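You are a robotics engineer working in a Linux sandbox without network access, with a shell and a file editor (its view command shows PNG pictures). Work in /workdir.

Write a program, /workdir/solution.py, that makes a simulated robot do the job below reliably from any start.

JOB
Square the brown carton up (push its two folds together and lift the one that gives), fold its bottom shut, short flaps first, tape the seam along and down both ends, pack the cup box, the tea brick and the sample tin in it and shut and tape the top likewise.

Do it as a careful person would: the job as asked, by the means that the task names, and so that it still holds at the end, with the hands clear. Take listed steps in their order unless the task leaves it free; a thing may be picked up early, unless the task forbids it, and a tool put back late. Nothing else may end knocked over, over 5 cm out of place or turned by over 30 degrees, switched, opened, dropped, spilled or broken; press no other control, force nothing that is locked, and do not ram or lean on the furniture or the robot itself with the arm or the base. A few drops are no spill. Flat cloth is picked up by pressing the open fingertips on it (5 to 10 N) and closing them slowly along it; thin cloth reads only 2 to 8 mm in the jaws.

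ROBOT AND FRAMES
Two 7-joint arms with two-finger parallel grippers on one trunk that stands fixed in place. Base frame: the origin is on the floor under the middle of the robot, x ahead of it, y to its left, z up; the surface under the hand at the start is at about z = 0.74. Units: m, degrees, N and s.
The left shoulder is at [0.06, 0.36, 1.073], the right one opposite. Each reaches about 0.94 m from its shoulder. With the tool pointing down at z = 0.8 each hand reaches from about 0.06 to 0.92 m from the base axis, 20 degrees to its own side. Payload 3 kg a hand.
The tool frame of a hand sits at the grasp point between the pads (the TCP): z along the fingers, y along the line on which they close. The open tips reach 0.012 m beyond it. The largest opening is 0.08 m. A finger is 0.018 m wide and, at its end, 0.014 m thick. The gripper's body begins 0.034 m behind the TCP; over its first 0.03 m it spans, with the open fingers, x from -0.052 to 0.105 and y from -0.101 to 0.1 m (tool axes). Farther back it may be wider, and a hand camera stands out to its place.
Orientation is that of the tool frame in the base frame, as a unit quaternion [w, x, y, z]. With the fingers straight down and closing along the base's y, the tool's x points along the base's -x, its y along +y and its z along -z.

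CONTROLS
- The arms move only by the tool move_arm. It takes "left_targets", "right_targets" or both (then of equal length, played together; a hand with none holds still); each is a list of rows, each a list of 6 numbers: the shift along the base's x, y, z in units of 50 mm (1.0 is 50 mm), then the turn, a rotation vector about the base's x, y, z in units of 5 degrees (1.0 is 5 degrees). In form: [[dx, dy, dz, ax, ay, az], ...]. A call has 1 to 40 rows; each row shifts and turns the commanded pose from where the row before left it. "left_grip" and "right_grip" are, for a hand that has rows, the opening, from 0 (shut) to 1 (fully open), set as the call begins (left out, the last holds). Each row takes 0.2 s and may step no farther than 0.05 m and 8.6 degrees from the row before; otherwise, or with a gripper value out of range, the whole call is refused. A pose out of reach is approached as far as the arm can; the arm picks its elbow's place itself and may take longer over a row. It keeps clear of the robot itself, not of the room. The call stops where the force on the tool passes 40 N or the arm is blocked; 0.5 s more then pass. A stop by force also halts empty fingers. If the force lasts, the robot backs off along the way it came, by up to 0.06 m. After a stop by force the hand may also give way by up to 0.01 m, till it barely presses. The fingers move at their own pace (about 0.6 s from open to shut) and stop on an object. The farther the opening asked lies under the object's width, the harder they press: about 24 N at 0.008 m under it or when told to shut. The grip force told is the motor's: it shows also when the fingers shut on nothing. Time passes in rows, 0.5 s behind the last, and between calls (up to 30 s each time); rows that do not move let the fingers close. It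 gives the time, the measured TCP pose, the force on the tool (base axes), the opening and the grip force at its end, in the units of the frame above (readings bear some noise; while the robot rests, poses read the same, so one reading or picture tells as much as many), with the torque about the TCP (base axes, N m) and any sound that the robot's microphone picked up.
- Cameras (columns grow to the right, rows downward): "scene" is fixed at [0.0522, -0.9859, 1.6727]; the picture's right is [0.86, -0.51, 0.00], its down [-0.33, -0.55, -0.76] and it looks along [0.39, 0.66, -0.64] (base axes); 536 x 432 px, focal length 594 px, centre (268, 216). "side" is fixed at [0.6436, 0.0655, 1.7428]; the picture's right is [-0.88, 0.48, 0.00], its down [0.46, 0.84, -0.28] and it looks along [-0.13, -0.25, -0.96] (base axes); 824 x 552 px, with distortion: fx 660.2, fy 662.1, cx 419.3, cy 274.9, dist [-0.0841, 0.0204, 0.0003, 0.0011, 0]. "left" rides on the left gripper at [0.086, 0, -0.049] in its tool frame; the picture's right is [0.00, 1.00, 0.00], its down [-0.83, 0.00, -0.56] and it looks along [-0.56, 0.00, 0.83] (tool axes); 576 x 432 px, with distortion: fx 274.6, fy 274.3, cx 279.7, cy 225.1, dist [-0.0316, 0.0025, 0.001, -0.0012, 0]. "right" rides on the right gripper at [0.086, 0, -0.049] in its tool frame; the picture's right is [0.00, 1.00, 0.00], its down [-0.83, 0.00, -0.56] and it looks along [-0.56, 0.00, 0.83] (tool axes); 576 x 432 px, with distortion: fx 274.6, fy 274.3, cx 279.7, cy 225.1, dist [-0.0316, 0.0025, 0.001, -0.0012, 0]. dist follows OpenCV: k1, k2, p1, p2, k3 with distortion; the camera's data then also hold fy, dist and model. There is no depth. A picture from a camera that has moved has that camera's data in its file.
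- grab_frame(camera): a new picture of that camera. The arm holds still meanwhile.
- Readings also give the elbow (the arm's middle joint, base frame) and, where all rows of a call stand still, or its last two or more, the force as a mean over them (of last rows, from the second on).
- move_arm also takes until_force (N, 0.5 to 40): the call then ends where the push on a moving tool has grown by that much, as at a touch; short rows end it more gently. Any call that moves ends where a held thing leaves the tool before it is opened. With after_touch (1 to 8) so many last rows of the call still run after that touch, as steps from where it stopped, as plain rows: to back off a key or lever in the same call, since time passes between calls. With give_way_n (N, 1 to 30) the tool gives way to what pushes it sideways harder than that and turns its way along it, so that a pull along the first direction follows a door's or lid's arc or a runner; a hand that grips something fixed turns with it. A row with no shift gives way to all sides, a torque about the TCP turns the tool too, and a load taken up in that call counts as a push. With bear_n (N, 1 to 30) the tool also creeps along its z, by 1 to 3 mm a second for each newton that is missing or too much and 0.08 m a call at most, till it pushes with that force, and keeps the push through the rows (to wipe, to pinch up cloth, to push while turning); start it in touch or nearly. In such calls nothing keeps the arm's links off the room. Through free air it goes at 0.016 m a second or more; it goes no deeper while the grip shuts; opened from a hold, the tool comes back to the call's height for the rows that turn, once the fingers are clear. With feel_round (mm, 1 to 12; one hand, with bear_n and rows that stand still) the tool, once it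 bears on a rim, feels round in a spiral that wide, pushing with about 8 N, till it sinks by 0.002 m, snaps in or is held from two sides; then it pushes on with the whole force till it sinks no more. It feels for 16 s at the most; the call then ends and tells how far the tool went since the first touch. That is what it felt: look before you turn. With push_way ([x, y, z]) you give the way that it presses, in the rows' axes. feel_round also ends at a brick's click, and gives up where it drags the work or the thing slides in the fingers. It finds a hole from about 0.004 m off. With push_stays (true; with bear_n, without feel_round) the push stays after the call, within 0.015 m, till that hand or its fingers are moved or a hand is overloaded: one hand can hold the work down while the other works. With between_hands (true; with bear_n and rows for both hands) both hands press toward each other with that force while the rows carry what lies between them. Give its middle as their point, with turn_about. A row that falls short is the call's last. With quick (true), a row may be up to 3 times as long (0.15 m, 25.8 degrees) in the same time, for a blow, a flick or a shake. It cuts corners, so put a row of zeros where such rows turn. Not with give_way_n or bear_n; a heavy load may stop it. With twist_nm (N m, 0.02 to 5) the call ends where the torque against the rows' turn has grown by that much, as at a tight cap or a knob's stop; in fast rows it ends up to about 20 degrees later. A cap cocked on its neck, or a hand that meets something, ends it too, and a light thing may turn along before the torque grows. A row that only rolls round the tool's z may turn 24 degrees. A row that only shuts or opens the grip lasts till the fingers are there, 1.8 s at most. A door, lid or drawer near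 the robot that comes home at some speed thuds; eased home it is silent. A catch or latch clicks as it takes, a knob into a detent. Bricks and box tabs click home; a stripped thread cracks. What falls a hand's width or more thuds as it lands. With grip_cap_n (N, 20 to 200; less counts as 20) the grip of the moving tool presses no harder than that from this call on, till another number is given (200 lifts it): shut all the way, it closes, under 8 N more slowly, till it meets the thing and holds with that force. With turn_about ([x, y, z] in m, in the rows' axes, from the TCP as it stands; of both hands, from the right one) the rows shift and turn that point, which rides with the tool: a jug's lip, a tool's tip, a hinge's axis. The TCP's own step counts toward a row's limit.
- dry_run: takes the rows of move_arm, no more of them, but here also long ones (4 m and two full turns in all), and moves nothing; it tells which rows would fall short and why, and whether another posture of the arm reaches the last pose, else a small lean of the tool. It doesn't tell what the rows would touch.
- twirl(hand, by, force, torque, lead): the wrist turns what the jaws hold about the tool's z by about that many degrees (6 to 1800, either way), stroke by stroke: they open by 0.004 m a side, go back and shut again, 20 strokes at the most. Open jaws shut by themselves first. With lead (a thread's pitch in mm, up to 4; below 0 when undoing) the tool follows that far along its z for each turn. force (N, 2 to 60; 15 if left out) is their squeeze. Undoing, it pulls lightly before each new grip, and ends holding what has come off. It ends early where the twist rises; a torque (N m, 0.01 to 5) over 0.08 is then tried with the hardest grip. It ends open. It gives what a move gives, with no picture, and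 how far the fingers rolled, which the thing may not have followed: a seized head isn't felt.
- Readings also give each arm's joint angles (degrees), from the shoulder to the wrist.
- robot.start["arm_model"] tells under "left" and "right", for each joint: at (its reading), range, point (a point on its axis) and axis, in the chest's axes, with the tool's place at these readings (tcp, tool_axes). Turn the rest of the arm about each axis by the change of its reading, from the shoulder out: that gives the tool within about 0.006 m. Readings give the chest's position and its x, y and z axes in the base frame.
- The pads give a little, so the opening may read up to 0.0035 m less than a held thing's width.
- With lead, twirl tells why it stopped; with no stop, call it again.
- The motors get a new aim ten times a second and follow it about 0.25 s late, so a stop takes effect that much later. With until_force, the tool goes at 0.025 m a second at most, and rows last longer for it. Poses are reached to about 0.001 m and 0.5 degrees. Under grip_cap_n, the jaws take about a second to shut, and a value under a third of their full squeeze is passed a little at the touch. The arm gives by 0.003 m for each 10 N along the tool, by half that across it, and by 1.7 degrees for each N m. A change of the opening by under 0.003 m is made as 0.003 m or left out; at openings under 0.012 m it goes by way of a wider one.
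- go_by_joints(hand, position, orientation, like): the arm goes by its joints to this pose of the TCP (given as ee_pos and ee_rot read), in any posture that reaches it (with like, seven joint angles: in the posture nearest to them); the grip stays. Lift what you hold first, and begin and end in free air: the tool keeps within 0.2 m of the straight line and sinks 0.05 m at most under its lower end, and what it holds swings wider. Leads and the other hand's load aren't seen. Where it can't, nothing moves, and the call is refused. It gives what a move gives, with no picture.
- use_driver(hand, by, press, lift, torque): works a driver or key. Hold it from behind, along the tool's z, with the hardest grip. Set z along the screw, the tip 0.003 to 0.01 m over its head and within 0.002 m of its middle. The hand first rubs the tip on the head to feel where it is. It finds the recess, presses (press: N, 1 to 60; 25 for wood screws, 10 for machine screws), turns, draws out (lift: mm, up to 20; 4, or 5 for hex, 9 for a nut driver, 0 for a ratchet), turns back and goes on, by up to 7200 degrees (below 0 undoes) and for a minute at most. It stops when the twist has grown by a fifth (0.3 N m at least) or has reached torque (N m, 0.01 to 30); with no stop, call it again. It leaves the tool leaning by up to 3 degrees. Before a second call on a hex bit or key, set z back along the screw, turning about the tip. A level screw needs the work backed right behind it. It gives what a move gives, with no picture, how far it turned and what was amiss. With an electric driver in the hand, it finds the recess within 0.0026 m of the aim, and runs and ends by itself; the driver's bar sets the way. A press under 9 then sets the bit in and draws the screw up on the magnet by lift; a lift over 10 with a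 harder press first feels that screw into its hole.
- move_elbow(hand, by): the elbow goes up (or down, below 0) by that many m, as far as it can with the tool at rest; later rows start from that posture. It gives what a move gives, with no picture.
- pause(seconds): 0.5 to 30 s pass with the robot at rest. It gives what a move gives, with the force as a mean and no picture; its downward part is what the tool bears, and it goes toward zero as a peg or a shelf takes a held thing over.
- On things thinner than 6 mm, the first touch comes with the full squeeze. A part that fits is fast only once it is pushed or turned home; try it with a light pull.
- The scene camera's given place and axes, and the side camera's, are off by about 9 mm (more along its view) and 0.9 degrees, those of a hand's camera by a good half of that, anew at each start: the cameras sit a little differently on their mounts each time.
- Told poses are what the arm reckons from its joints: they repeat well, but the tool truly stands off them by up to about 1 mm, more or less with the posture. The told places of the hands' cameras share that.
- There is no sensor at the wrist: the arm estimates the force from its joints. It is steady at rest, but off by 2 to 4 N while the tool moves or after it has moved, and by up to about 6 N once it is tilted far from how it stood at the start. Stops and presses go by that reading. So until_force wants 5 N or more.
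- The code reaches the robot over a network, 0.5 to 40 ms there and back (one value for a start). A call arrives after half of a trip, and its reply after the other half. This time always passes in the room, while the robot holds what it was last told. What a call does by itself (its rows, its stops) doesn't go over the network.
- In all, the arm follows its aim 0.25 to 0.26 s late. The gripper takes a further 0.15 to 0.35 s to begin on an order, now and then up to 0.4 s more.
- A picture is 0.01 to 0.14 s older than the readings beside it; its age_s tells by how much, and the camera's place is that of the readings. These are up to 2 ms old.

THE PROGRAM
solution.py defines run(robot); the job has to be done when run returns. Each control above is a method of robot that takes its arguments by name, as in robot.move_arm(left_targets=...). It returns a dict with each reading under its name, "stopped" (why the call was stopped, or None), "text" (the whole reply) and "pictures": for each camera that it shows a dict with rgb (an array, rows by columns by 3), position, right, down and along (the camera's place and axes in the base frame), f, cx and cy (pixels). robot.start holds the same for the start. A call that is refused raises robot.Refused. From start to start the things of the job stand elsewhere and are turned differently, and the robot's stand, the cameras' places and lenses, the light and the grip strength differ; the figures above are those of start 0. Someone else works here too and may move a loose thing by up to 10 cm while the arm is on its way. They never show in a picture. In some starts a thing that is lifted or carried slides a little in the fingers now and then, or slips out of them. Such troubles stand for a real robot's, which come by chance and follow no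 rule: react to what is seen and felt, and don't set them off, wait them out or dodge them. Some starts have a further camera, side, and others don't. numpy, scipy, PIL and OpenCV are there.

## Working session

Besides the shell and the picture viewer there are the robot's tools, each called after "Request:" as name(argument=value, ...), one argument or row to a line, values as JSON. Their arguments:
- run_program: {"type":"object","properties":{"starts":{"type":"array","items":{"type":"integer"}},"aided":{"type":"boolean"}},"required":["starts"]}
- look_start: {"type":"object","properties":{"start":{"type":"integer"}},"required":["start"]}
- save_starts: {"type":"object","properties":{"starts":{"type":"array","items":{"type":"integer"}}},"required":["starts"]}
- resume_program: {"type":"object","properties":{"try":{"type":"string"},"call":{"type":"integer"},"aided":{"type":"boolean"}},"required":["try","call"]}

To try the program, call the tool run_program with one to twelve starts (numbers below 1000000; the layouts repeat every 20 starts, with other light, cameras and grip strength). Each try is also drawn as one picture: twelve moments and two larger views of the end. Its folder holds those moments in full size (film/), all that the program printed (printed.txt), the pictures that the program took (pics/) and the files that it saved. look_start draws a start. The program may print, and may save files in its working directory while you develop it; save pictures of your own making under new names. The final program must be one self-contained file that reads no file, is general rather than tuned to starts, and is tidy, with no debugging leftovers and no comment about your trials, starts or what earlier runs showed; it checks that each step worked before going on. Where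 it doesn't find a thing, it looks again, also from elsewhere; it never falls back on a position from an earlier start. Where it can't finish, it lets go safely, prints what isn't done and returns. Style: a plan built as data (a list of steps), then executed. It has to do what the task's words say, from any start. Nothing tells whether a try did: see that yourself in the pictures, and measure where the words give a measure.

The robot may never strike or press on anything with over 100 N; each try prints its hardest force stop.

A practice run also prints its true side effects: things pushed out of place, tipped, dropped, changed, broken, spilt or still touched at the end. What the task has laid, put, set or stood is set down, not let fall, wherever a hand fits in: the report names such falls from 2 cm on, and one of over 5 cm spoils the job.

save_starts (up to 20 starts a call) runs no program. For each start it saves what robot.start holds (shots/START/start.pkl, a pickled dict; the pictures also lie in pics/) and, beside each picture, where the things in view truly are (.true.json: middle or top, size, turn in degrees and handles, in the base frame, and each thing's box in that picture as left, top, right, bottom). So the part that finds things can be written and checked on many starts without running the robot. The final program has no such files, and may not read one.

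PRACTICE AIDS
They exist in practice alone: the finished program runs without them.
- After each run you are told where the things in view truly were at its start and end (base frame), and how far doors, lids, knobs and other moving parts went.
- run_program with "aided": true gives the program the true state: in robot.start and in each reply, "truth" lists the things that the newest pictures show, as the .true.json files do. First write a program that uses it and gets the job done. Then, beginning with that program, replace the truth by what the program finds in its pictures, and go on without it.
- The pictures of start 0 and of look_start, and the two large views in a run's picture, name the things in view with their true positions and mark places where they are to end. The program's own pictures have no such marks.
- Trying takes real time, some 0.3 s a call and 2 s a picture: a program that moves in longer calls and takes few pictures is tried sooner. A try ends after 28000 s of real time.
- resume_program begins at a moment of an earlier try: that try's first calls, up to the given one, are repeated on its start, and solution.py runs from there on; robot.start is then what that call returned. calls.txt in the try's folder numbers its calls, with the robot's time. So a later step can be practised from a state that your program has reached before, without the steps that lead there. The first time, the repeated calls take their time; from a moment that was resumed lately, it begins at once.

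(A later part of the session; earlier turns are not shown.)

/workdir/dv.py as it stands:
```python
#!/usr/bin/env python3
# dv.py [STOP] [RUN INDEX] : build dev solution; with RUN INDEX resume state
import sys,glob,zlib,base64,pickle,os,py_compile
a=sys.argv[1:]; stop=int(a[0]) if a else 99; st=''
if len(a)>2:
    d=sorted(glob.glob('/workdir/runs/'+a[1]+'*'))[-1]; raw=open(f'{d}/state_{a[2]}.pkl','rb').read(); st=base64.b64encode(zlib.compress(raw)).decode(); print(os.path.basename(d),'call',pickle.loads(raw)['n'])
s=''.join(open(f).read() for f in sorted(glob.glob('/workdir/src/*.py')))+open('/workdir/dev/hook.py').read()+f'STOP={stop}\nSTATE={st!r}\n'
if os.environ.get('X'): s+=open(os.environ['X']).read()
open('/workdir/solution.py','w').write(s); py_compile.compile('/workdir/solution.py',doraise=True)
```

```bash
cd /workdir && sed -n 1,400p src/f_steps.py
```

```text
# ------------------------------------------------------------------------------------- looking

OUTER = (LENGTH + CARD, WIDTH + CARD)
HIGH, LOW = 0.182, 0.113            # the long flaps' hinges: standing on the top flaps, and on the bottom

# Views of the table for the left hand, mirrored for the right: eye, target, the picture's down.
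SURVEY = [((0.33, 0.42, 1.25), (0.52, 0.38, TABLE), (1, 0, 0)),
          ((0.32, 0.24, 1.20), (0.55, 0.15, TABLE), (1, 0, 0)),
          ((0.50, 0.48, 1.20), (0.55, 0.22, TABLE), (0, -1, 0)),
          ((0.64, 0.36, 1.22), (0.52, 0.25, TABLE), (-1, -1, 0))]
SURVEY_SHIFTS = [(0, 0, 0), (0.05, -0.05, -0.05), (-0.02, 0.1, 0.02)]


@dataclass
class Job:
    """The arms, and all that has been found out so far."""
    arms: Arms
    optics: dict = field(default_factory=dict)      # hand: mounting error, the table's grey
    things: dict = field(default_factory=dict)      # name: the thing as last seen or moved
    table: Table = None
    layout: Layout = None
    gun_rest: Thing = None
    tours: int = 0

    @property
    def carton(self):
        return self.things['carton']

    def others(self, name):
        return [thing for key, thing in self.things.items() if key != name]

    def picture(self, hand):
        return View(self.arms.robot.grab_frame(camera=hand)['pictures'][hand], self.arms.opening(hand))

    def look(self, hand):
        return self.picture(hand).develop(*self.optics[hand])


def tour(job):
    """Pictures of the table from all of the viewpoints, for each hand. Each tour is shifted against the last."""
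    shift = vec(*SURVEY_SHIFTS[job.tours % len(SURVEY_SHIFTS)])
    job.tours += 1

    def pose(side, eye, target, down):
        return aim_camera(*(v * (1, side, 1) for v in (eye + shift, target + shift * (1, 1, 0), vec(*down))))

    views = {hand: [] for hand in HANDS}
    for viewpoint in SURVEY:
        job.arms.both(pose, [viewpoint], grip=0.08)
        for hand in HANDS:
            views[hand].append(job.picture(hand))
    return views


def survey(job):
    """Calibrates the hand cameras, finds the five things and maps the table."""
    views = tour(job)
    for hand in HANDS:
        job.optics[hand] = mounting_error(views[hand]), table_grey(views[hand])
    views = [view.develop(*job.optics[hand]) for hand in HANDS for view in views[hand]]
    wanted = {'carton': [flat_carton()], 'tape gun': [gun()], **{n: [good(n, size)] for n, size in GOODS.items()}}
    for name, variants in wanted.items():
        found = locate(views, variants, near(vec(0.5, -0.1), 0.75))
        if found is None or found.quality < 0.55:
            raise Failed(f'the {name} was not found')
        job.things[name] = found
    job.things['carton'] = printed_end_first(views, job.carton)
    job.gun_rest = replace(job.things['tape gun'])
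    job.table = Table(bare_table(views, list(job.things.values())))
    job.layout = lay_out(job.table, job.things)


def stand_by(job, nudge=0.0):
    """Puts the open hands high to the left and right of the carton, their cameras on it."""
    middle = vec(np.clip(job.carton.x, 0.4, 0.6), np.clip(job.carton.y, -0.2, 0.12), 0.83)

    def pose(side):
        return aim_camera(middle + vec(0.03 + nudge, side * 0.28, 0.39), middle, -Y * side)

    job.arms.both(pose, [()], grip=0.08)
    for hand in HANDS:
        job.arms.relax(hand)


def see_carton(job, *variants):
    """Finds the carton, in one of these shapes, around the place where it is expected."""
    for nudge in (0, -0.12, 0.06):
        stand_by(job, nudge)
        views = [job.look(hand) for hand in HANDS]
        found = locate(views, variants, near(job.carton.place, 0.16), job.carton)
        if found is not None and found.quality > 0.55:
            job.things['carton'] = found
            return views
    raise Failed('the carton is not as it should be')


def expect_carton(job, place, yaw):
    job.things['carton'] = job.carton.moved(place, yaw)


def carton_is(job, shape, yaw):
    """Looks whether the carton has taken this shape and turn, or still has the shape last seen."""
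    def kind(thing):
        return thing.size, len(thing.joints)

    see_carton(job, shape, job.carton)
    return (kind(job.carton) == kind(shape) and abs(wrap(job.carton.yaw - yaw, shape.period)) < 12
            and np.abs(np.subtract(job.carton.joints, shape.joints)).max() < 22)


# ------------------------------------------------------------------------------------- the goods


def see_thing(job, name, hand, find, hover):
    """Brings the hand over the thing till it is seen to lie where the hand waits for it.

    find(job) looks for it when it is lost; hover(thing) gives the hand's pose a little above the grip."""
    arms = job.arms
    for _ in range(6):
        if job.things[name].quality == 0:
            find(job)
        last = job.things[name]
        place, rot = hover(last)
        if np.linalg.norm(arms.aim[hand][0] - place) > 0.04:
            arms.go(hand, at_height(place, max(place[2] + 0.06, min(arms.aim[hand][0][2], 1.0))), rot)
        arms.go(hand, place, rot, grip=0.08)
        found = locate([job.look(hand)], [last], near(last.place, 0.12), last)
        if found is None or found.quality < 0.5:
            arms.go(hand, at_height(place, 1.05))
            last.quality = 0
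            continue
        job.things[name] = found
        if np.linalg.norm(found.place - last.place) < 0.012:
            return found
    raise Failed(f'the {name} could not be made out')


def search(job, name, variants):
    """Looks over the whole table for a thing that is not where it was expected."""
    views = [view.develop(*job.optics[hand]) for hand, taken in tour(job).items() for view in taken]
    for view in views:
        pixels = np.dstack(np.indices(view.clear.shape)[::-1])
        view.clear[look_up(job.table.heights, view.on_plane(pixels, TABLE + 0.01)) > 0.03] = 0
        for part in [part for thing in job.others(name) for part in thing.parts(whole=True)]:
            view.hide(part)
    reach, least = (0.47, 0.45) if name in GOODS else (0.2, 0.35)
    found = locate(views, variants, ~job.table.taken & (GRID[..., 1] < reach))
    if found is None or found.quality < least:
        raise Failed(f'the {name} was not found')
    job.things[name] = found


def ways_to_lie(name):
    sizes = {(max(a, b), min(a, b), c) for a, b, c in itertools.permutations(GOODS[name])}
    return [good(name, size) for size in sorted(sizes, key=lambda size: size != GOODS[name])]


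def grip_on_good(job, name, thing, depth, lean=0):
    """The left hand's pose that reaches `depth` below the thing's top and has the most room."""
    place = thing.place + Z * max(thing.size[2] + 0.012 - depth, 0.018)
    upright_tin = name == 'sample tin' and thing.size[0] == thing.size[1]
    yaws = range(-15, 250, 15) if upright_tin else [wrap(thing.yaw + half - 115) + 115 for half in (0, 180)]

    def cost(yaw):
        clash = job.table.clash(place, leaning(heading(yaw), lean), job.others(name))
        return 300 * clash + max(abs(yaw - 115) - 135, 0) + abs(yaw - 90) / 90

    return place, leaning(heading(min(yaws, key=cost)), lean)


def take_good(job, name, depth, lean=0):
    """Grips one of the goods `depth` below its top and lifts it."""
    arms = job.arms

    def hover(thing):
        place, rot = grip_on_good(job, name, thing, depth, lean)
        return at_height(place, TABLE + max(thing.size[2], 0.044) + 0.045), rot

    thing = see_thing(job, name, 'left', partial(search, name=name, variants=ways_to_lie(name)), hover)
    arms.go('left', *hover(thing), grip=thing.size[1] + 0.018)
    arms.go('left', *grip_on_good(job, name, thing, depth, lean), step=0.015)
    arms.grasp('left', name, thing.size[1])
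    arms.shift('left', Z * 0.06, step=0.015)


def set_down(job, name, thing):
    """Sets the held one of the goods on the table, to lie like `thing`."""
    arms = job.arms
    place, rot = grip_on_good(job, name, thing, 0.028)
    arms.go('left', at_height(place, max(place[2] + 0.06, arms.aim['left'][0][2])), rot, step=0.025)
    arms.go('left', place + Z * 0.022, step=0.02)
    arms.go('left', place - Z * 0.003, step=0.003, until_force=6)
    arms.let_go()
    arms.go('left', at_height(place, 0.9))
    job.things[name] = thing


def park_goods(job):
    """Sets aside those of the goods that lie where the carton or the hands have to go."""
    for name in in_the_way(job.things, job.layout.needed):
        parked = parking_place(job.table, job.layout.needed, job.things[name], job.others(name))
        if parked is None:
            raise Failed(f'there is no room for the {name}')
        take_good(job, name, 0.028)
        set_down(job, name, parked)


def room_is_made(job):
    return not in_the_way(job.things, job.layout.needed)


def pack(job, name, along, camera, lowest, lean=0):
    """Lowers a thing into the box as far as the hand goes, `along` from the middle, and lets go.

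    `camera` is the hand's turn against the box, `lowest` the height it aims at."""
    arms, carton = job.arms, job.carton

    def pose(along, z, camera):
        return at_height(carton.place + heading(carton.yaw) * along, z), leaning(heading(carton.yaw + camera), lean)

    entry = along - 0.015 * np.sign(along)
    askew = 140 if camera == 90 else camera
    take_good(job, name, 0.012, lean)
    arms.go('left', at_height(arms.aim['left'][0], 0.965), step=0.025)
    arms.go('left', *pose(entry, 0.965, askew), step=0.025)
    arms.go('left', *pose(entry, 0.875, askew), step=0.02)
    arms.move({'left': [pose(along, 0.872, camera), pose(along, lowest, camera)]}, step=0.008, swing=4)
    arms.let_go()
    del job.things[name]
    arms.move({'left': [pose(along, 0.872, camera), pose(entry, 0.88, camera), pose(entry, 1.0, camera)]}, step=0.025)


def area_shown(job, views, colour, xs, height):
    """The area in which the views show that colour on a level strip across the box."""
    strip = np.dstack(np.meshgrid(np.arange(*xs, 0.002), np.arange(-0.065, 0.065, 0.002), height))
    strip = strip @ turn(Z, job.carton.yaw).T + job.carton.place
    shown = np.max([np.multiply(*view.sample(view.colour(colour), strip)) for view in views], axis=0)
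    print('CHECK', colour, shown.sum() * 0.002 ** 2 * 1e4)
    return shown.sum() * 0.002 ** 2


def is_packed(job, name, colour):
    """Looks into the box for the thing's colour. Let go in there, it may lie hidden, if it is not on the table."""
    if area_shown(job, see_carton(job, job.carton), colour, (-0.095, 0.095), 0.05) > GOODS[name][0] ** 2 / 6:
        job.things.pop(name, None)
    elif name not in job.things:
        with suppress(Failed):
            search(job, name, ways_to_lie(name))
    return name not in job.things


def goods_are_covered(job):
    """Looks whether the short top flaps hide the goods that lie at the two ends of the box."""
    views = see_carton(job, box(*OUTER, LOW, long=-56))
    return all(area_shown(job, views, colour, xs, LOW) < 0.00015
               for colour in ('blue', 'green') for xs in ((-0.095, -0.045), (0.045, 0.095)))


# ------------------------------------------------------------------------------------ the carton


def lies_ready(job):
    goal = job.layout.flat
    return np.linalg.norm(job.carton.place - goal.place) < 0.015 and abs(wrap(job.carton.yaw - goal.yaw)) < 5


def lay_ready(job):
    """Drags the flat carton under the fingertips to where it is squared, its folds to the left and right."""
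    arms = job.arms
    for _ in range(9):
        job.things['carton'] = printed_end_first(see_carton(job, flat_carton()), job.carton)
        if lies_ready(job):
            return
        flat, goal = job.carton, job.layout.flat
        way = job.table.drag_way(flat, goal, job.others('carton'))
        way = [pose for pose in way if abs(pose[2] - flat.yaw) < 55]
        flip = min((0, 180), key=lambda flip: abs(wrap((flat.yaw + way[-1][2]) / 2 + flip + 125)))

        def pose(x, y, yaw, z):
            return vec(x, y, z) + heading(yaw) * 0.03, leaning(heading(yaw + flip), 0)

        arms.go('right', *pose(*way[0], 0.9))
        arms.go('right', *pose(*way[0], TABLE + 0.033))
        if not arms.go('right', *pose(*way[0], TABLE + 0.012), step=0.002, until_force=6):
            raise Failed('the carton was not felt')
        pressed = arms.aim['right'][0][2] - 0.003
        arms.move({'right': [pose(*point, pressed) for point in way]}, step=0.012, swing=3)
        arms.shift('right', Z * 0.08)
        expect_carton(job, way[-1][:2], way[-1][2])
    raise Failed('the carton does not follow the hand')


# The fold that gives: angle of the side wall, slack for both hands, the pusher's lean, a drop of its grip.
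RISING = [(8, 0, 0, 0), (15, 0.005, 0, 0), (25, 0.004, 0, 0.008), (35, 0.002, 10, 0),
          (45, 0.001, 25, 0), (55, 0, 35, 0), (62, 0, 40, 0), (68, 0, 40, 0)]


def square_up(job):
    """Pushes the two folds together, lifts the one that gives, and bends it past square so that it stays."""
    if not job.carton.joints and not lies_ready(job):
        lay_ready(job)
    arms, start = job.arms, job.carton
    u, last = heading(start.yaw), max((2, *start.joints))
    half = 0.098 + 0.072 * cos(last)
    blocker = leaning(-u, 6)

    def point(along, height):
        return start.place + u * along + Z * height

    def pusher(fold, lean):
        return fold - leaning(u, -lean) @ vec(-0.009, 0, 0.004), leaning(u, -lean)

    lean = np.interp(last, [row[0] for row in RISING], [row[2] for row in RISING])
    fold = point(half + 0.009, max(0.14 * sin(last), 0.016))
    arms.move({'left': [(point(-half - 0.02, 0.24), blocker), (point(-half - 0.016, 0.03), blocker)],
               'right': [pusher(point(half + 0.03, 0.24), lean), pusher(fold + Z * 0.015, lean)]}, grip=0.048)
    arms.go('left', point(-half - 0.016, 0.017), step=0.004)
    arms.go('left', point(-half - 0.016, 0.006), step=0.001, until_force=6)
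    arms.go('right', *pusher(fold, lean), step=0.005)
    rising = [row for row in RISING if row[0] > last + 4]
    squeeze = sum(row[1] for row in rising)
    if last < 10:
        if not arms.go('right', *pusher(fold - u * 0.038, 0), step=0.003, until_force=8):
            raise Failed('the fold was not felt')
        left, fold = arms.aim['left'][0], arms.aim['right'][0] - u * 0.009 - Z * 0.004
    else:
        left, fold = arms.aim['left'][0] + u * 0.01, fold - u * 0.012
    left, fold = left + u * squeeze, fold - u * squeeze
    arms.move({'left': [(left, blocker)], 'right': [pusher(fold, lean)]}, step=0.004)
    for angle, slack, lean, drop in rising:
        fold = fold + 0.14 * (u * (cos(angle) - cos(last)) + Z * (sin(angle) - sin(last))) + u * slack - Z * drop
        left, last = left - u * slack, angle
        arms.move({'left': [(left, blocker)], 'right': [pusher(fold, lean)]}, step=0.008 if angle < 50 else 0.0025, swing=5)
    if (arms.force('right') - arms.force('left')) @ u < 7:
        raise Failed('the fold has slipped off the fingers')

    # From here on the far wall leans on the back of the left hand, which gives way step by step.
    arms.go('left', left - u * 0.008 + Z * 0.002, step=0.003)
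    for k, rise in enumerate((0.003, 0.005, 0.007, 0.008), 1):
        arms.move({'left': [(left - u * (0.008 + 0.0066 * k) + Z * 0.004, blocker)],
                   'right': [pusher(fold + Z * rise - u * 0.012 * k, 40)]}, step=0.004)

    # Pressed onto the table, the carton needs no left hand to be dragged past square.
    pressing = dict(bear_n=18, push_way=[0, 0, -1], push_stays=True)
    arms.move({'right': [arms.aim['right']] * 8}, **pressing)
    arms.move({'left': [(left - u * 0.08 + Z * 0.05, blocker), (left - u * 0.2 + Z * 0.3, blocker)]})
    for k in range(9):
        arms.shift('right', -u * 0.012, step=0.003, **pressing)
        if arms.pose('right')[0][2] < TABLE + 0.135 - 0.005 * k:
            raise Failed('the carton has sprung back')
    arms.shift('right', u * 0.075 + Z * 0.04, step=0.006)
    arms.shift('right', u * 0.02 + Z * 0.08)
    expect_carton(job, point(0.123 - half, 0), start.yaw)


def is_square(job):
    see_carton(job, flat_carton(), *(lying_tube(angle) for angle in (25, 55, 87)))
    return bool(job.carton.joints) and job.carton.joints[0] > 78


def roll(job, way, half, heights, grasp, lean=42, yaw=0):
    """Clamps the carton between the hands and gives it a quarter turn, its top away from the robot or toward it.

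    `half` is half its width, `heights` its middle's before and after, `grasp` the point held (ahead, up)."""
    arms, start, goal = job.arms, job.carton, job.layout.work
    wrist = turn(Y, -12 if way > 0 else 78) @ Z

    def pose(side, gap, angle=0, lift=0.0):
        share = angle / 90
        spin = turn(Z, wrap(start.yaw - yaw) * (1 - share)) @ turn(Y, way * angle)
        middle = start.place + (goal - start.place) * share
        middle[2] += heights[0] * cos(angle) + heights[1] * sin(angle) + lift
        return (middle + spin @ vec(grasp[0], side * (half + 0.014 + gap), grasp[1]),
                spin @ tool(-(Y * side * sin(lean) + wrist * cos(lean)), Y * side))

    arms.both(pose, [(0.07, 0, 0.17), (0.03, 0, 0.05), (0.02, 0)], grip=0.04)
    arms.both(pose, [(-0.004, 0)], step=0.005)
    arms.both(pose, [(-0.004, angle, 0.012) for angle in range(0, 91, 6)])
    arms.both(pose, [(-0.004, 90, -0.001)], step=0.004)
    arms.both(pose, [(0.02, 90)], step=0.01)
    arms.both(pose, [(0.05, 90, 0.16)])
    expect_carton(job, goal, yaw)


def flap_poses(job, out, reach, hinge):
    """Poses for hands at two opposite flaps, the left one's toward `out`, from (inward, up, lean) at the hinge."""
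    def pose(side, inward, up, lean):
        return job.carton.place + out * side * (reach - inward) + Z * (hinge + up), leaning(out * side, lean)
    return pose


def fold_short_bottom(job):
    """Folds the short flaps from both sides, far past level, so that they come to rest level."""
    arms = job.arms
    pose = flap_poses(job, -heading(job.carton.yaw), LENGTH / 2, HIGH - 0.004)
    arms.both(pose, [(-0.04, 0.13, 55), (-0.03, 0.055, 55)], grip=0.032)
    arms.both(pose, [(-0.01, 0.055, 55), (0.005, 0.052, 55), (0.018, 0.042, 55), (0.022, 0.03, 55),
                     (0.02, 0.018, 50)], step=0.008)
    arms.both(pose, [(0.016, 0.006, 42), (0.009, -0.004, 29)], step=0.004)
    arms.wait(12)
```

```bash
cd /workdir && sed -n 400,740p src/f_steps.py
```

```text
    arms.wait(12)
    arms.both(pose, [(0.01, 0.04, 40), (-0.03, 0.15, 30)])


def swing_round(job):
    """Takes the box by its near long flap and slides it round, so that its seam points away from the robot."""
    arms, start, goal = job.arms, job.carton, job.layout.work

    def pose(share, lift):
        yaw = start.yaw * (1 - share)
        flap = start.place + (goal - start.place) * share + heading(yaw - 90) * WIDTH / 2
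        return flap + Z * (HIGH + 0.053 + lift), leaning(heading(yaw), 0)

    arms.move({'right': [pose(0, 0.08), pose(0, 0)]}, grip=0.032)
    arms.grasp('right', 'carton', CARD)
    arms.move({'right': [pose(share, 0.002) for share in np.linspace(0, 1, 13)] + [pose(1, 0)]})
    arms.let_go(0.028)
    arms.go('right', *pose(1, 0.08))
    expect_carton(job, goal, 0)


def fold_long(job, hinge, start):
    """Folds both long flaps down from the angle `start` at which they stand, and holds them a while."""
    arms = job.arms
    pose = flap_poses(job, heading(job.carton.yaw + 90), WIDTH / 2, hinge)

    def behind(angle):
        radius = 0.045 - 0.003 * max(angle, 0) / 90
        return (radius * sin(angle) - 0.017 * cos(angle), radius * cos(angle) + 0.017 * sin(angle),
                np.interp(angle, (-45, 15), (62, 45)))

    if start < 0:
        arms.both(pose, [(-0.12, 0.16, 55), (-0.095, 0.014, 62)], grip=0.032)
    else:
        arms.both(pose, [(-0.05, 0.12, 45), (-0.03, 0.05, 45)], grip=0.032)
    arms.both(pose, [behind(angle) for angle in range(start, 31, 15)], step=0.008)
    arms.both(pose, [behind(angle) for angle in (45, 60, 75, 85, 90)], step=0.008)
    arms.wait(12)
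    arms.both(pose, [(0.02, 0.07, 45)], step=0.01)
    arms.both(pose, [(-0.05, 0.16, 35)])


def twist(job, spot, yaw, height):
    """Clamps the box by its long walls and sets it at one of the layout's spots, turned to `yaw`."""
    arms, start, goal = job.arms, job.carton, getattr(job.layout, spot)

    def pose(side, gap, share=0.0, lift=0.0):
        out = heading(start.yaw + (yaw - start.yaw) * share + 90 * side)
        middle = start.place + (goal - start.place) * share + Z * (height - 0.03 + lift)
        return middle + out * (OUTER[1] / 2 + 0.013 + gap), leaning(out, 22)

    arms.both(pose, [(0.05, 0, 0.17), (0.025, 0, 0.06), (0.02, 0)], grip=0.056)
    arms.both(pose, [(-0.004, 0)], step=0.005)
    arms.both(pose, [(-0.004, share, 0.004) for share in np.linspace(0, 1, 8)] + [(-0.004, 1)], step=0.02)
    arms.both(pose, [(0.02, 1)], step=0.01)
    arms.both(pose, [(0.04, 1, 0.17)])
    expect_carton(job, goal, yaw)


def splay(job):
    """Bends the long top flaps outward, to make room for the hand."""
    arms = job.arms
    pose = flap_poses(job, heading(job.carton.yaw + 90), WIDTH / 2, LOW)
    arms.both(pose, [(-0.03, 0.18, 25), (0.026, 0.11, 25)], grip=0.032)
    arms.both(pose, [(0.026, 0.053, 25)], step=0.02)
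    arms.both(pose, [(-0.02, 0.053, 25), (-0.04, 0.042, 25), (-0.05, 0.025, 25), (-0.05, 0.008, 25)], step=0.005)
    arms.wait(6)
    arms.both(pose, [(-0.05, 0.09, 25), (-0.08, 0.18, 25)])


def fold_short_top(job):
    """Folds the short flaps with one hand at the far end and one at the near end, far past level."""
    arms = job.arms
    out = heading(job.carton.yaw) * (1 if job.carton.y > 0 else -1)
    pose = flap_poses(job, out, LENGTH / 2, LOW - 0.004)

    def aside(side, up):
        place, rot = pose(side, -0.04, up, 12)
        return place + Y * side * 0.17, rot

    arms.both(aside, [(0.25,)], grip=0.032)
    arms.both(pose, [(-0.03, 0.17, 12), (-0.028, 0.056, 12)])
    arms.both(pose, [(0, 0.056, 12), (0.018, 0.052, 12), (0.03, 0.038, 12), (0.034, 0.016, 12)], step=0.008)
    arms.both(pose, [(0.03, 0, 12), (0.026, -0.011, 12), (0.024, -0.014, 12)], step=0.004)
    arms.wait(12)
    arms.both(pose, [(0.025, 0.04, 12), (-0.02, 0.17, 12)])
    arms.both(aside, [(0.25,)])


# -------------------------------------------------------------------------------------- taping

TAPING_YAW = 27                     # the seam points past the right shoulder, so that the arm can follow it
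GUN_GRIP = vec(-0.187, 0.034, 0)
HAND_ON_GUN = turn(Y, 15) @ leaning(-X, 0)


def hand_for_gun(roller, rot):
    return roller + rot @ GUN_GRIP, rot @ HAND_ON_GUN


def tipped_gun(thing, share, lift=0.0):
    """The hand's pose as it turns the gun up about its nose, which stays on the table and bears half of it.

    Lifted flat, the gun would swivel between the pads."""
    rot = turn(Z, thing.yaw) @ turn(Y, 25 * share ** 0.7) @ turn(X, 65 * share)
    lowest = ((np.vstack(gun().parts(whole=True)) - Z * (TABLE + GUN_MIDDLE)) @ rot.T)[:, 2].min()
    return hand_for_gun(thing.place + Z * (lift - lowest), rot)


def by_handle_end(thing, twirl, angle=0, lift=0.0, lean=0):
    """The hand's pose at the end of the gun's handle, when that is raised about the nose by `angle`."""
    end = turn(Z, thing.yaw) @ turn(Y, angle) @ vec(-0.281, 0.034 * cos(thing.roll), 0)
    height = (GUN_MIDDLE + 0.004) * cos(angle) + 0.013 * sin(angle) + lift
    return thing.place + end + Z * height, leaning(-heading(thing.yaw), lean - 15 * (twirl % 360 == 0)) @ turn(Z, twirl)


def awkwardness(job, pose):
    """How badly the right hand fits into this pose, for want of room, of turn in its wrist or of bend in its elbow."""
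    cramped = max(0.335 - np.linalg.norm(pose[0] - 0.21 * pose[1][:, 2] - shoulder('right')), 0)
    twisted = max(abs(wrist_roll('right', *pose) + 45) - 150, 0)
    return 1000 * (job.table.clash(*pose, job.others('tape gun')) + cramped) + twisted


def crowding(job, cells):
    """How many of these cells the gun cannot lie on."""
    return (cells & (job.table.taken | ground_plans(job.others('tape gun')) | (GRID[..., 0] < job.table.edge))).sum()


def reach_down(job, place, rot, opening):
    """Lowers the right hand to that pose, feeling its way among the things around."""
    job.arms.go('right', at_height(place, 1.02), rot, grip=opening)
    job.arms.relax('right')
    if job.arms.go('right', place, step=0.005, until_force=12):
        raise Failed('the hand has no room at the tape gun')


def drag_gun(job, thing, way):
    """Drags the gun by the fingertips on its reel. Dragged sideways, it tips over from its edge."""
    arms, reel = job.arms, thing.parts()[0]
    top = at_height(reel.mean(axis=0), reel[:, 2].max() + 0.012)
    rot = min((leaning(heading(thing.yaw + angle), 0) for angle in (90, -90, 60, -60, 120, -120, 180, 0, 30, -30, 150, -150)),
              key=lambda rot: awkwardness(job, (top, rot)) + awkwardness(job, (top + way, rot)))
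    reach_down(job, top + Z * 0.014, rot, 0.02)
    arms.shift('right', -Z * 0.024, step=0.002, until_force=8)
    touch = arms.aim['right'][0]
    arms.move({'right': [(touch - Z * 0.004, rot), (touch + way - Z * (0.007 if thing.roll % 180 else 0.004), rot)]}, step=0.008)


def tip_gun_over(job, thing):
    """Tips the gun from its edge to a side that has room, by choice right side up; or else draws it into the open."""
    def landing(side):
        return crowding(job, cover(rectangles([((-0.2, 0), (0.03 * side, 0.15 * side))], thing.place, thing.yaw)))

    side = min((1, -1), key=lambda side: landing(side) - 60 * (side * thing.roll > 0))
    if landing(side) < 200:
        drag_gun(job, thing, heading(thing.yaw + 90 * side) * 0.08)
    else:
        along = heading(thing.yaw)
        drag_gun(job, thing, along * np.copysign(0.12, (job.gun_rest.place - thing.place) @ along))


def carry_gun_home(job, thing, twirl, goal):
    """Stands the gun on its nose by the end of its handle, carries it hanging and lays it down right side up."""
    arms = job.arms
    lying, laid = partial(by_handle_end, thing, twirl), partial(by_handle_end, goal, twirl + thing.roll)
    reach_down(job, *lying(), 0.048)
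    arms.grip('right', 0.017)
    arms.move({'right': [lying(angle) for angle in range(0, 81, 8)] + [lying(90, 0.03)]}, step=0.025)
    arms.go('right', *laid(90, 0.03), step=0.025)
    arms.move({'right': [laid(78, 0.02, 20)] + [laid(angle, 0, angle / 4) for angle in range(75, 0, -6)]}, step=0.02)
    arms.grip('right', 0.048)


def lay_gun_right(job, thing):
    """Brings the lying gun a step nearer to its place: into the open, or from there home."""
    rest = job.gun_rest
    ways = [(twirl, rest.moved(rest.place + X * ahead, rest.yaw - askew))
            for twirl in (0, 180) for ahead in (0, 0.03, 0.06) for askew in (0, 15)]
    laying = [awkwardness(job, by_handle_end(goal, twirl + thing.roll)) + crowding(job, ground_plans([goal])) / 3
              for twirl, goal in ways]

    def costs(there):
        return [cost + awkwardness(job, by_handle_end(there, twirl)) for cost, (twirl, _) in zip(laying, ways)]

    def trouble(there):
        room = crowding(job, ground_plans([there]) & near(there.place, 0.2) | near(there.place, 0.09))
        return min(costs(there)) + room / 10 + 60 * np.linalg.norm(there.place - thing.place)

    best = min((thing.moved(thing.place + shift, thing.yaw) for shift in block(*[np.linspace(-0.15, 0.15, 7)] * 2, (0,))),
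               key=trouble)
    if trouble(best) < trouble(thing) - 3:
        drag_gun(job, thing, best.place - thing.place)
    else:
        carry_gun_home(job, thing, *ways[np.argmin(costs(thing))])


def recover_gun(job):
    """Looks for the gun and, wherever and however it lies, gets it right side up at its place."""
    rest = job.gun_rest
    for _ in range(6):
        see_carton(job, job.carton)
        search(job, 'tape gun', [fallen_gun(roll) for roll in (0, 180, 90, -90)])
        job.arms.relax('right')
        thing = job.things['tape gun']
        if (thing.roll == 0 and np.linalg.norm(thing.place - rest.place) < 0.12 and abs(wrap(thing.yaw - rest.yaw)) < 30
                and awkwardness(job, tipped_gun(thing, 0)) < awkwardness(job, tipped_gun(rest, 0)) + 5):
            job.things['tape gun'] = rest.moved(thing.place, thing.yaw)
            return
        thing.quality = 0
        job.arms.shift('left', Y * 0.15)
        (tip_gun_over if thing.roll % 180 else lay_gun_right)(job, thing)
        job.arms.shift('right', Z * 0.25)
    raise Failed('the tape gun could not be laid right')


def take_gun(job):
    arms = job.arms
    thing = see_thing(job, 'tape gun', 'right', recover_gun, lambda thing: tipped_gun(thing, 0, 0.06))
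    arms.go('right', *tipped_gun(thing, 0, 0.06), grip=0.048)
    arms.go('right', *tipped_gun(thing, 0), step=0.02)
    arms.grasp('right', 'tape gun', 0.022)
    arms.move({'right': [tipped_gun(thing, share, 0.001) for share in np.linspace(0, 1, 16) ** 1.4]})
    arms.go('right', *tipped_gun(thing, 1.35, 0.05), step=0.02)


def handle_width(view):
    """How wide the held gun's handle seems to the hand's camera. It narrows as it slides out of the fingers."""
    face = np.dstack(np.meshgrid(np.linspace(-0.26, -0.215, 15), np.arange(0.019, 0.049, 0.0002), 0.0145))
    red, _ = view.sample(view.colour('red'), view.from_hand((face - GUN_GRIP) @ HAND_ON_GUN))
    return np.percentile((red > 0.5).sum(axis=0), 30) * 0.0002


def put_gun_back(job):
    arms, rest = job.arms, job.gun_rest
    arms.move({'right': [tipped_gun(rest, 1.35, 0.12), tipped_gun(rest, 1, 0.04)]}, step=0.03)
    arms.move({'right': [tipped_gun(rest, share, 0.03) for share in np.linspace(1, 0, 12) ** 1.4]})
    arms.go('right', *tipped_gun(rest, 0, -0.004), step=0.003, until_force=8)
    arms.let_go(0.026)
    arms.shift('right', Z * 0.2)
    job.things['tape gun'] = replace(rest)


def tape(job, height):
    """Rolls tape up the far end, along the seam and down the near end, while the left hand holds the flaps down."""
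    if job.things['tape gun'].quality == 0:
        recover_gun(job)
    if np.linalg.norm(job.carton.place - job.layout.taping) > 0.02 or abs(wrap(job.carton.yaw - TAPING_YAW)) > 6:
        twist(job, 'taping', TAPING_YAW, height)
        see_carton(job, job.carton)
    take_gun(job)
    arms, yaw = job.arms, job.carton.yaw
    u, w = heading(yaw), heading(yaw + 90)

    def point(along, up, across=0.0):
        return job.carton.place + u * along + w * across + Z * (height + 0.002 + up)

    def gun_at(along, up, pitch, across=0.0):
        return hand_for_gun(point(along, up, across), turn(Z, yaw) @ turn(Y, pitch) @ turn(X, 90))

    def roller():
        place, rot = arms.pose('right')
        offset = place - rot @ HAND_ON_GUN.T @ GUN_GRIP - point(0, 0)
        return offset @ u, offset[2]

    def steer(*waypoints, step=0.006):
        arms.move({'right': [gun_at(*waypoint) for waypoint in waypoints]}, step=step)

    def press(force, way, rise=0.0, rows=14):
        """Presses with that force, over and above what the arm reads in free air, and then rolls up or down."""
        place, rot = arms.aim['right']
        arms.move({'right': [(place, rot)] * rows + [(place + Z * rise, rot)]}, step=0.005,
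                  bear_n=float(np.clip(force - idle @ way, 1, 30)), push_way=way.tolist())

    steer((0.1, 0.12, 40, -0.22), step=0.04)
    arms.move({'left': [(point(-0.065, up), leaning(u, 0)) for up in (0.16, 0.075)]}, grip=0.076)
    arms.go('left', point(-0.065, 0.035), step=0.01)
    arms.go('left', point(-0.065, 0.0065), step=0.006, grip=0.048)
    steer((0.14, 0.08, 90), (0.135, 0.04, 90), step=0.03)
    if not 0.0182 < handle_width(job.look('right')) < 0.023:
        raise Failed('the tape gun has shifted in the fingers')
    steer((0.129, -0.05, 80), step=0.03)
    idle = arms.force('right')
    steer((0.12, -0.06, 80), (0.114, -0.06, 80))
    press(8, -u, 0.075)
    along, _ = roller()
    steer((along, 0.036, 84), (0.09, 0.036, 90))
    press(11, -Z, rows=20)
    slid = roller()[1] - 0.0112

    def on_top(along, pitch):
        give = 0.0017 + 0.004 * cos(pitch) ** 2
        return along - slid * cos(pitch), 0.011 + slid * sin(pitch) - give, pitch

    steer(on_top(0.1, 90), on_top(0.083, 90))
    arms.move({'left': [(point(*stop), leaning(u, 0)) for stop in ((-0.065, 0.06), (-0.03, 0.15, 0.2), (0.07, 0.17, 0.2))]})
    steer(*(on_top(*stop) for stop in ((0.068, 77), (0.053, 65), (0.035, 53), (0.015, 42), (-0.025, 35),
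                                       (-0.065, 28), (-0.098, 22))))
    arms.go('left', point(0.07, 0.06), grip=0.068)
    free = arms.force('left')
    arms.go('left', point(0.07, 0.003), step=0.01)
    if (arms.force('left') - free) @ Z < 6:
        raise Failed('the box is not under the left hand')
    steer(on_top(-0.112, 20), (-0.12 - slid, 0.002, 20), (-0.12 - slid, -0.004, 20))
    press(7, u, slid * sin(20) - 0.056)
    along, up = roller()
    steer((along - 0.004, up - 0.01, 25), (along - 0.006, up - 0.02, 35), (along - 0.012, up - 0.02, 42),
          (-0.15, -0.078, 42))
    steer((-0.15, 0.05, 45), step=0.04)
    steer((-0.1, 0.12, 40, -0.25), step=0.04)
    arms.go('left', point(0.07, 0.17))
    put_gun_back(job)


def is_taped(job, height):
    """Looks at the box from beyond its two ends: tape has to lie along the seam and down both of them."""
    see_carton(job, box(*OUTER, height, long=90), job.carton)
    top, end = job.carton.place + Z * (height + 0.002), OUTER[0] / 2

    def pose(side):
        out = heading(job.carton.yaw + 40) * side
        return aim_camera(top + out * 0.29 + Z * 0.19, top, -out)

    job.arms.both(pose, [()])
    run, across = np.meshgrid(np.arange(0.003, end + 0.075, 0.006), (-0.012, -0.006, 0.006, 0.012, -0.05, -0.04, 0.04, 0.05))
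    points = np.dstack([np.minimum(run, end), across, -np.maximum(run - end, 0)])
    for hand in HANDS:
        view = job.look(hand)
        yellow, _ = view.sample(view.tint @ np.float32((1, -1)), points @ turn(Z, job.carton.yaw + 90 - 90 * SIDE[hand]).T + top)
        contrast = yellow[:4].mean(axis=0) - np.median(yellow[4:], axis=0)
        print('CHECK tape', ' '.join('%d' % c for c in contrast * 100))
        if contrast[run[0] < end - 0.01].min() < 0.2 or contrast[np.abs(run[0] - end - 0.02) < 0.013].min() < 0.04:
            return False
    job.things['carton'] = box(*OUTER, height + 0.002).moved(job.carton.place, job.carton.yaw)
    return True
```

View /workdir/runs/068_start40/film.png

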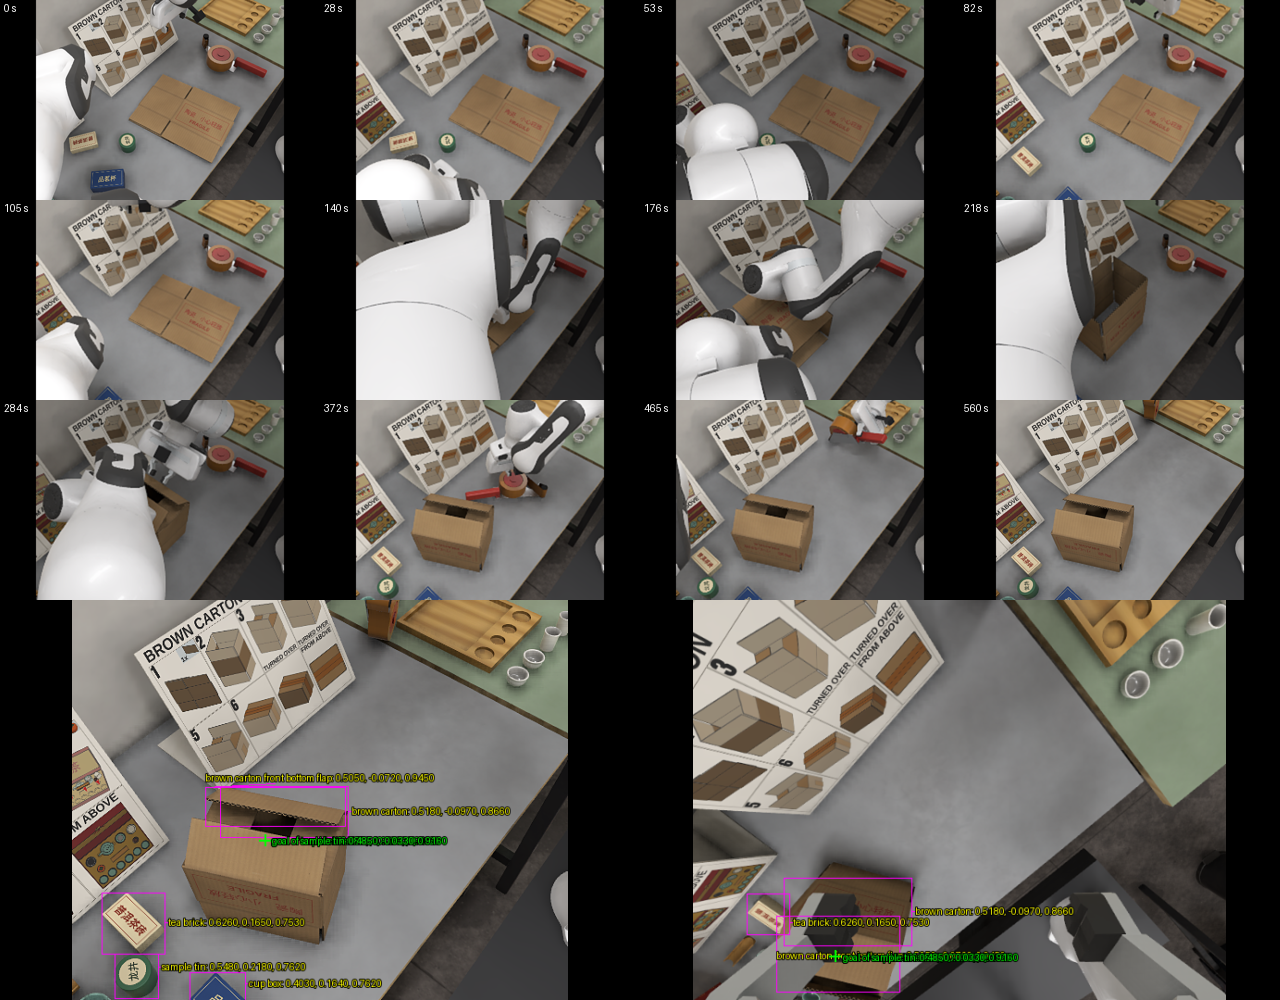

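```bash
cd /workdir && cat lg.sh; ls runs/068_start40 runs/068_start40/pics | tail -50; ./dv.py
```

```text
#!/bin/bash
# lg.sh RUN [STEP [q]] : overview, or the details of one step
f=$(ls -d /workdir/runs/$1* | tail -1)/log.txt
if [ -z "$2" ]; then grep -E "^STEP|SEE|FAILED|MOVED (cup box|tea brick|sample tin)|^END|Error|CHECK" $f | sed 's/np.float64//g; s/array//g; s/ cpu.*//; s/[][()]//g; s/^STEP \([0-9]*\) .* call/S\1/; s/ tilt 0//' | tr -s ' ' | cut -c1-110 | awk '/^S[0-9]/{printf "\n%s",$0;next}{printf " |%s",$0}END{print ""}'
else awk -v s="$2" '/^STEP/{c=($2==s)} c' $f | sed "s/np.float64//g; s/array//g; s/move //; $([ -z "$3" ] && echo 's/ q\[[^]]*\]//g')" | grep -v " pic " | grep -vE "MOVED (celadon|leaflet|low|small|bamboo|caddy|red)" | tr -s ' ' | cut -c1-170; fi
353_right.json
353_right.png
355_left.json
355_left.png
356_right.json
356_right.png
358_left.json
358_left.png
359_right.json
359_right.png
367_left.json
367_left.png
368_right.json
368_right.png
370_left.json
370_left.png
371_right.json
371_right.png
373_left.json
373_left.png
374_right.json
374_right.png
376_left.json
376_left.png
377_right.json
377_right.png
379_left.json
379_left.png
380_right.json
380_right.png
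386_left.json
386_left.png
387_right.json
387_right.png
390_left.json
390_left.png
391_right.json
391_right.png
393_left.json
393_left.png
394_right.json
394_right.png
396_left.json
396_left.png
397_right.json
397_right.png
399_left.json
399_left.png
400_right.json
400_right.png
```

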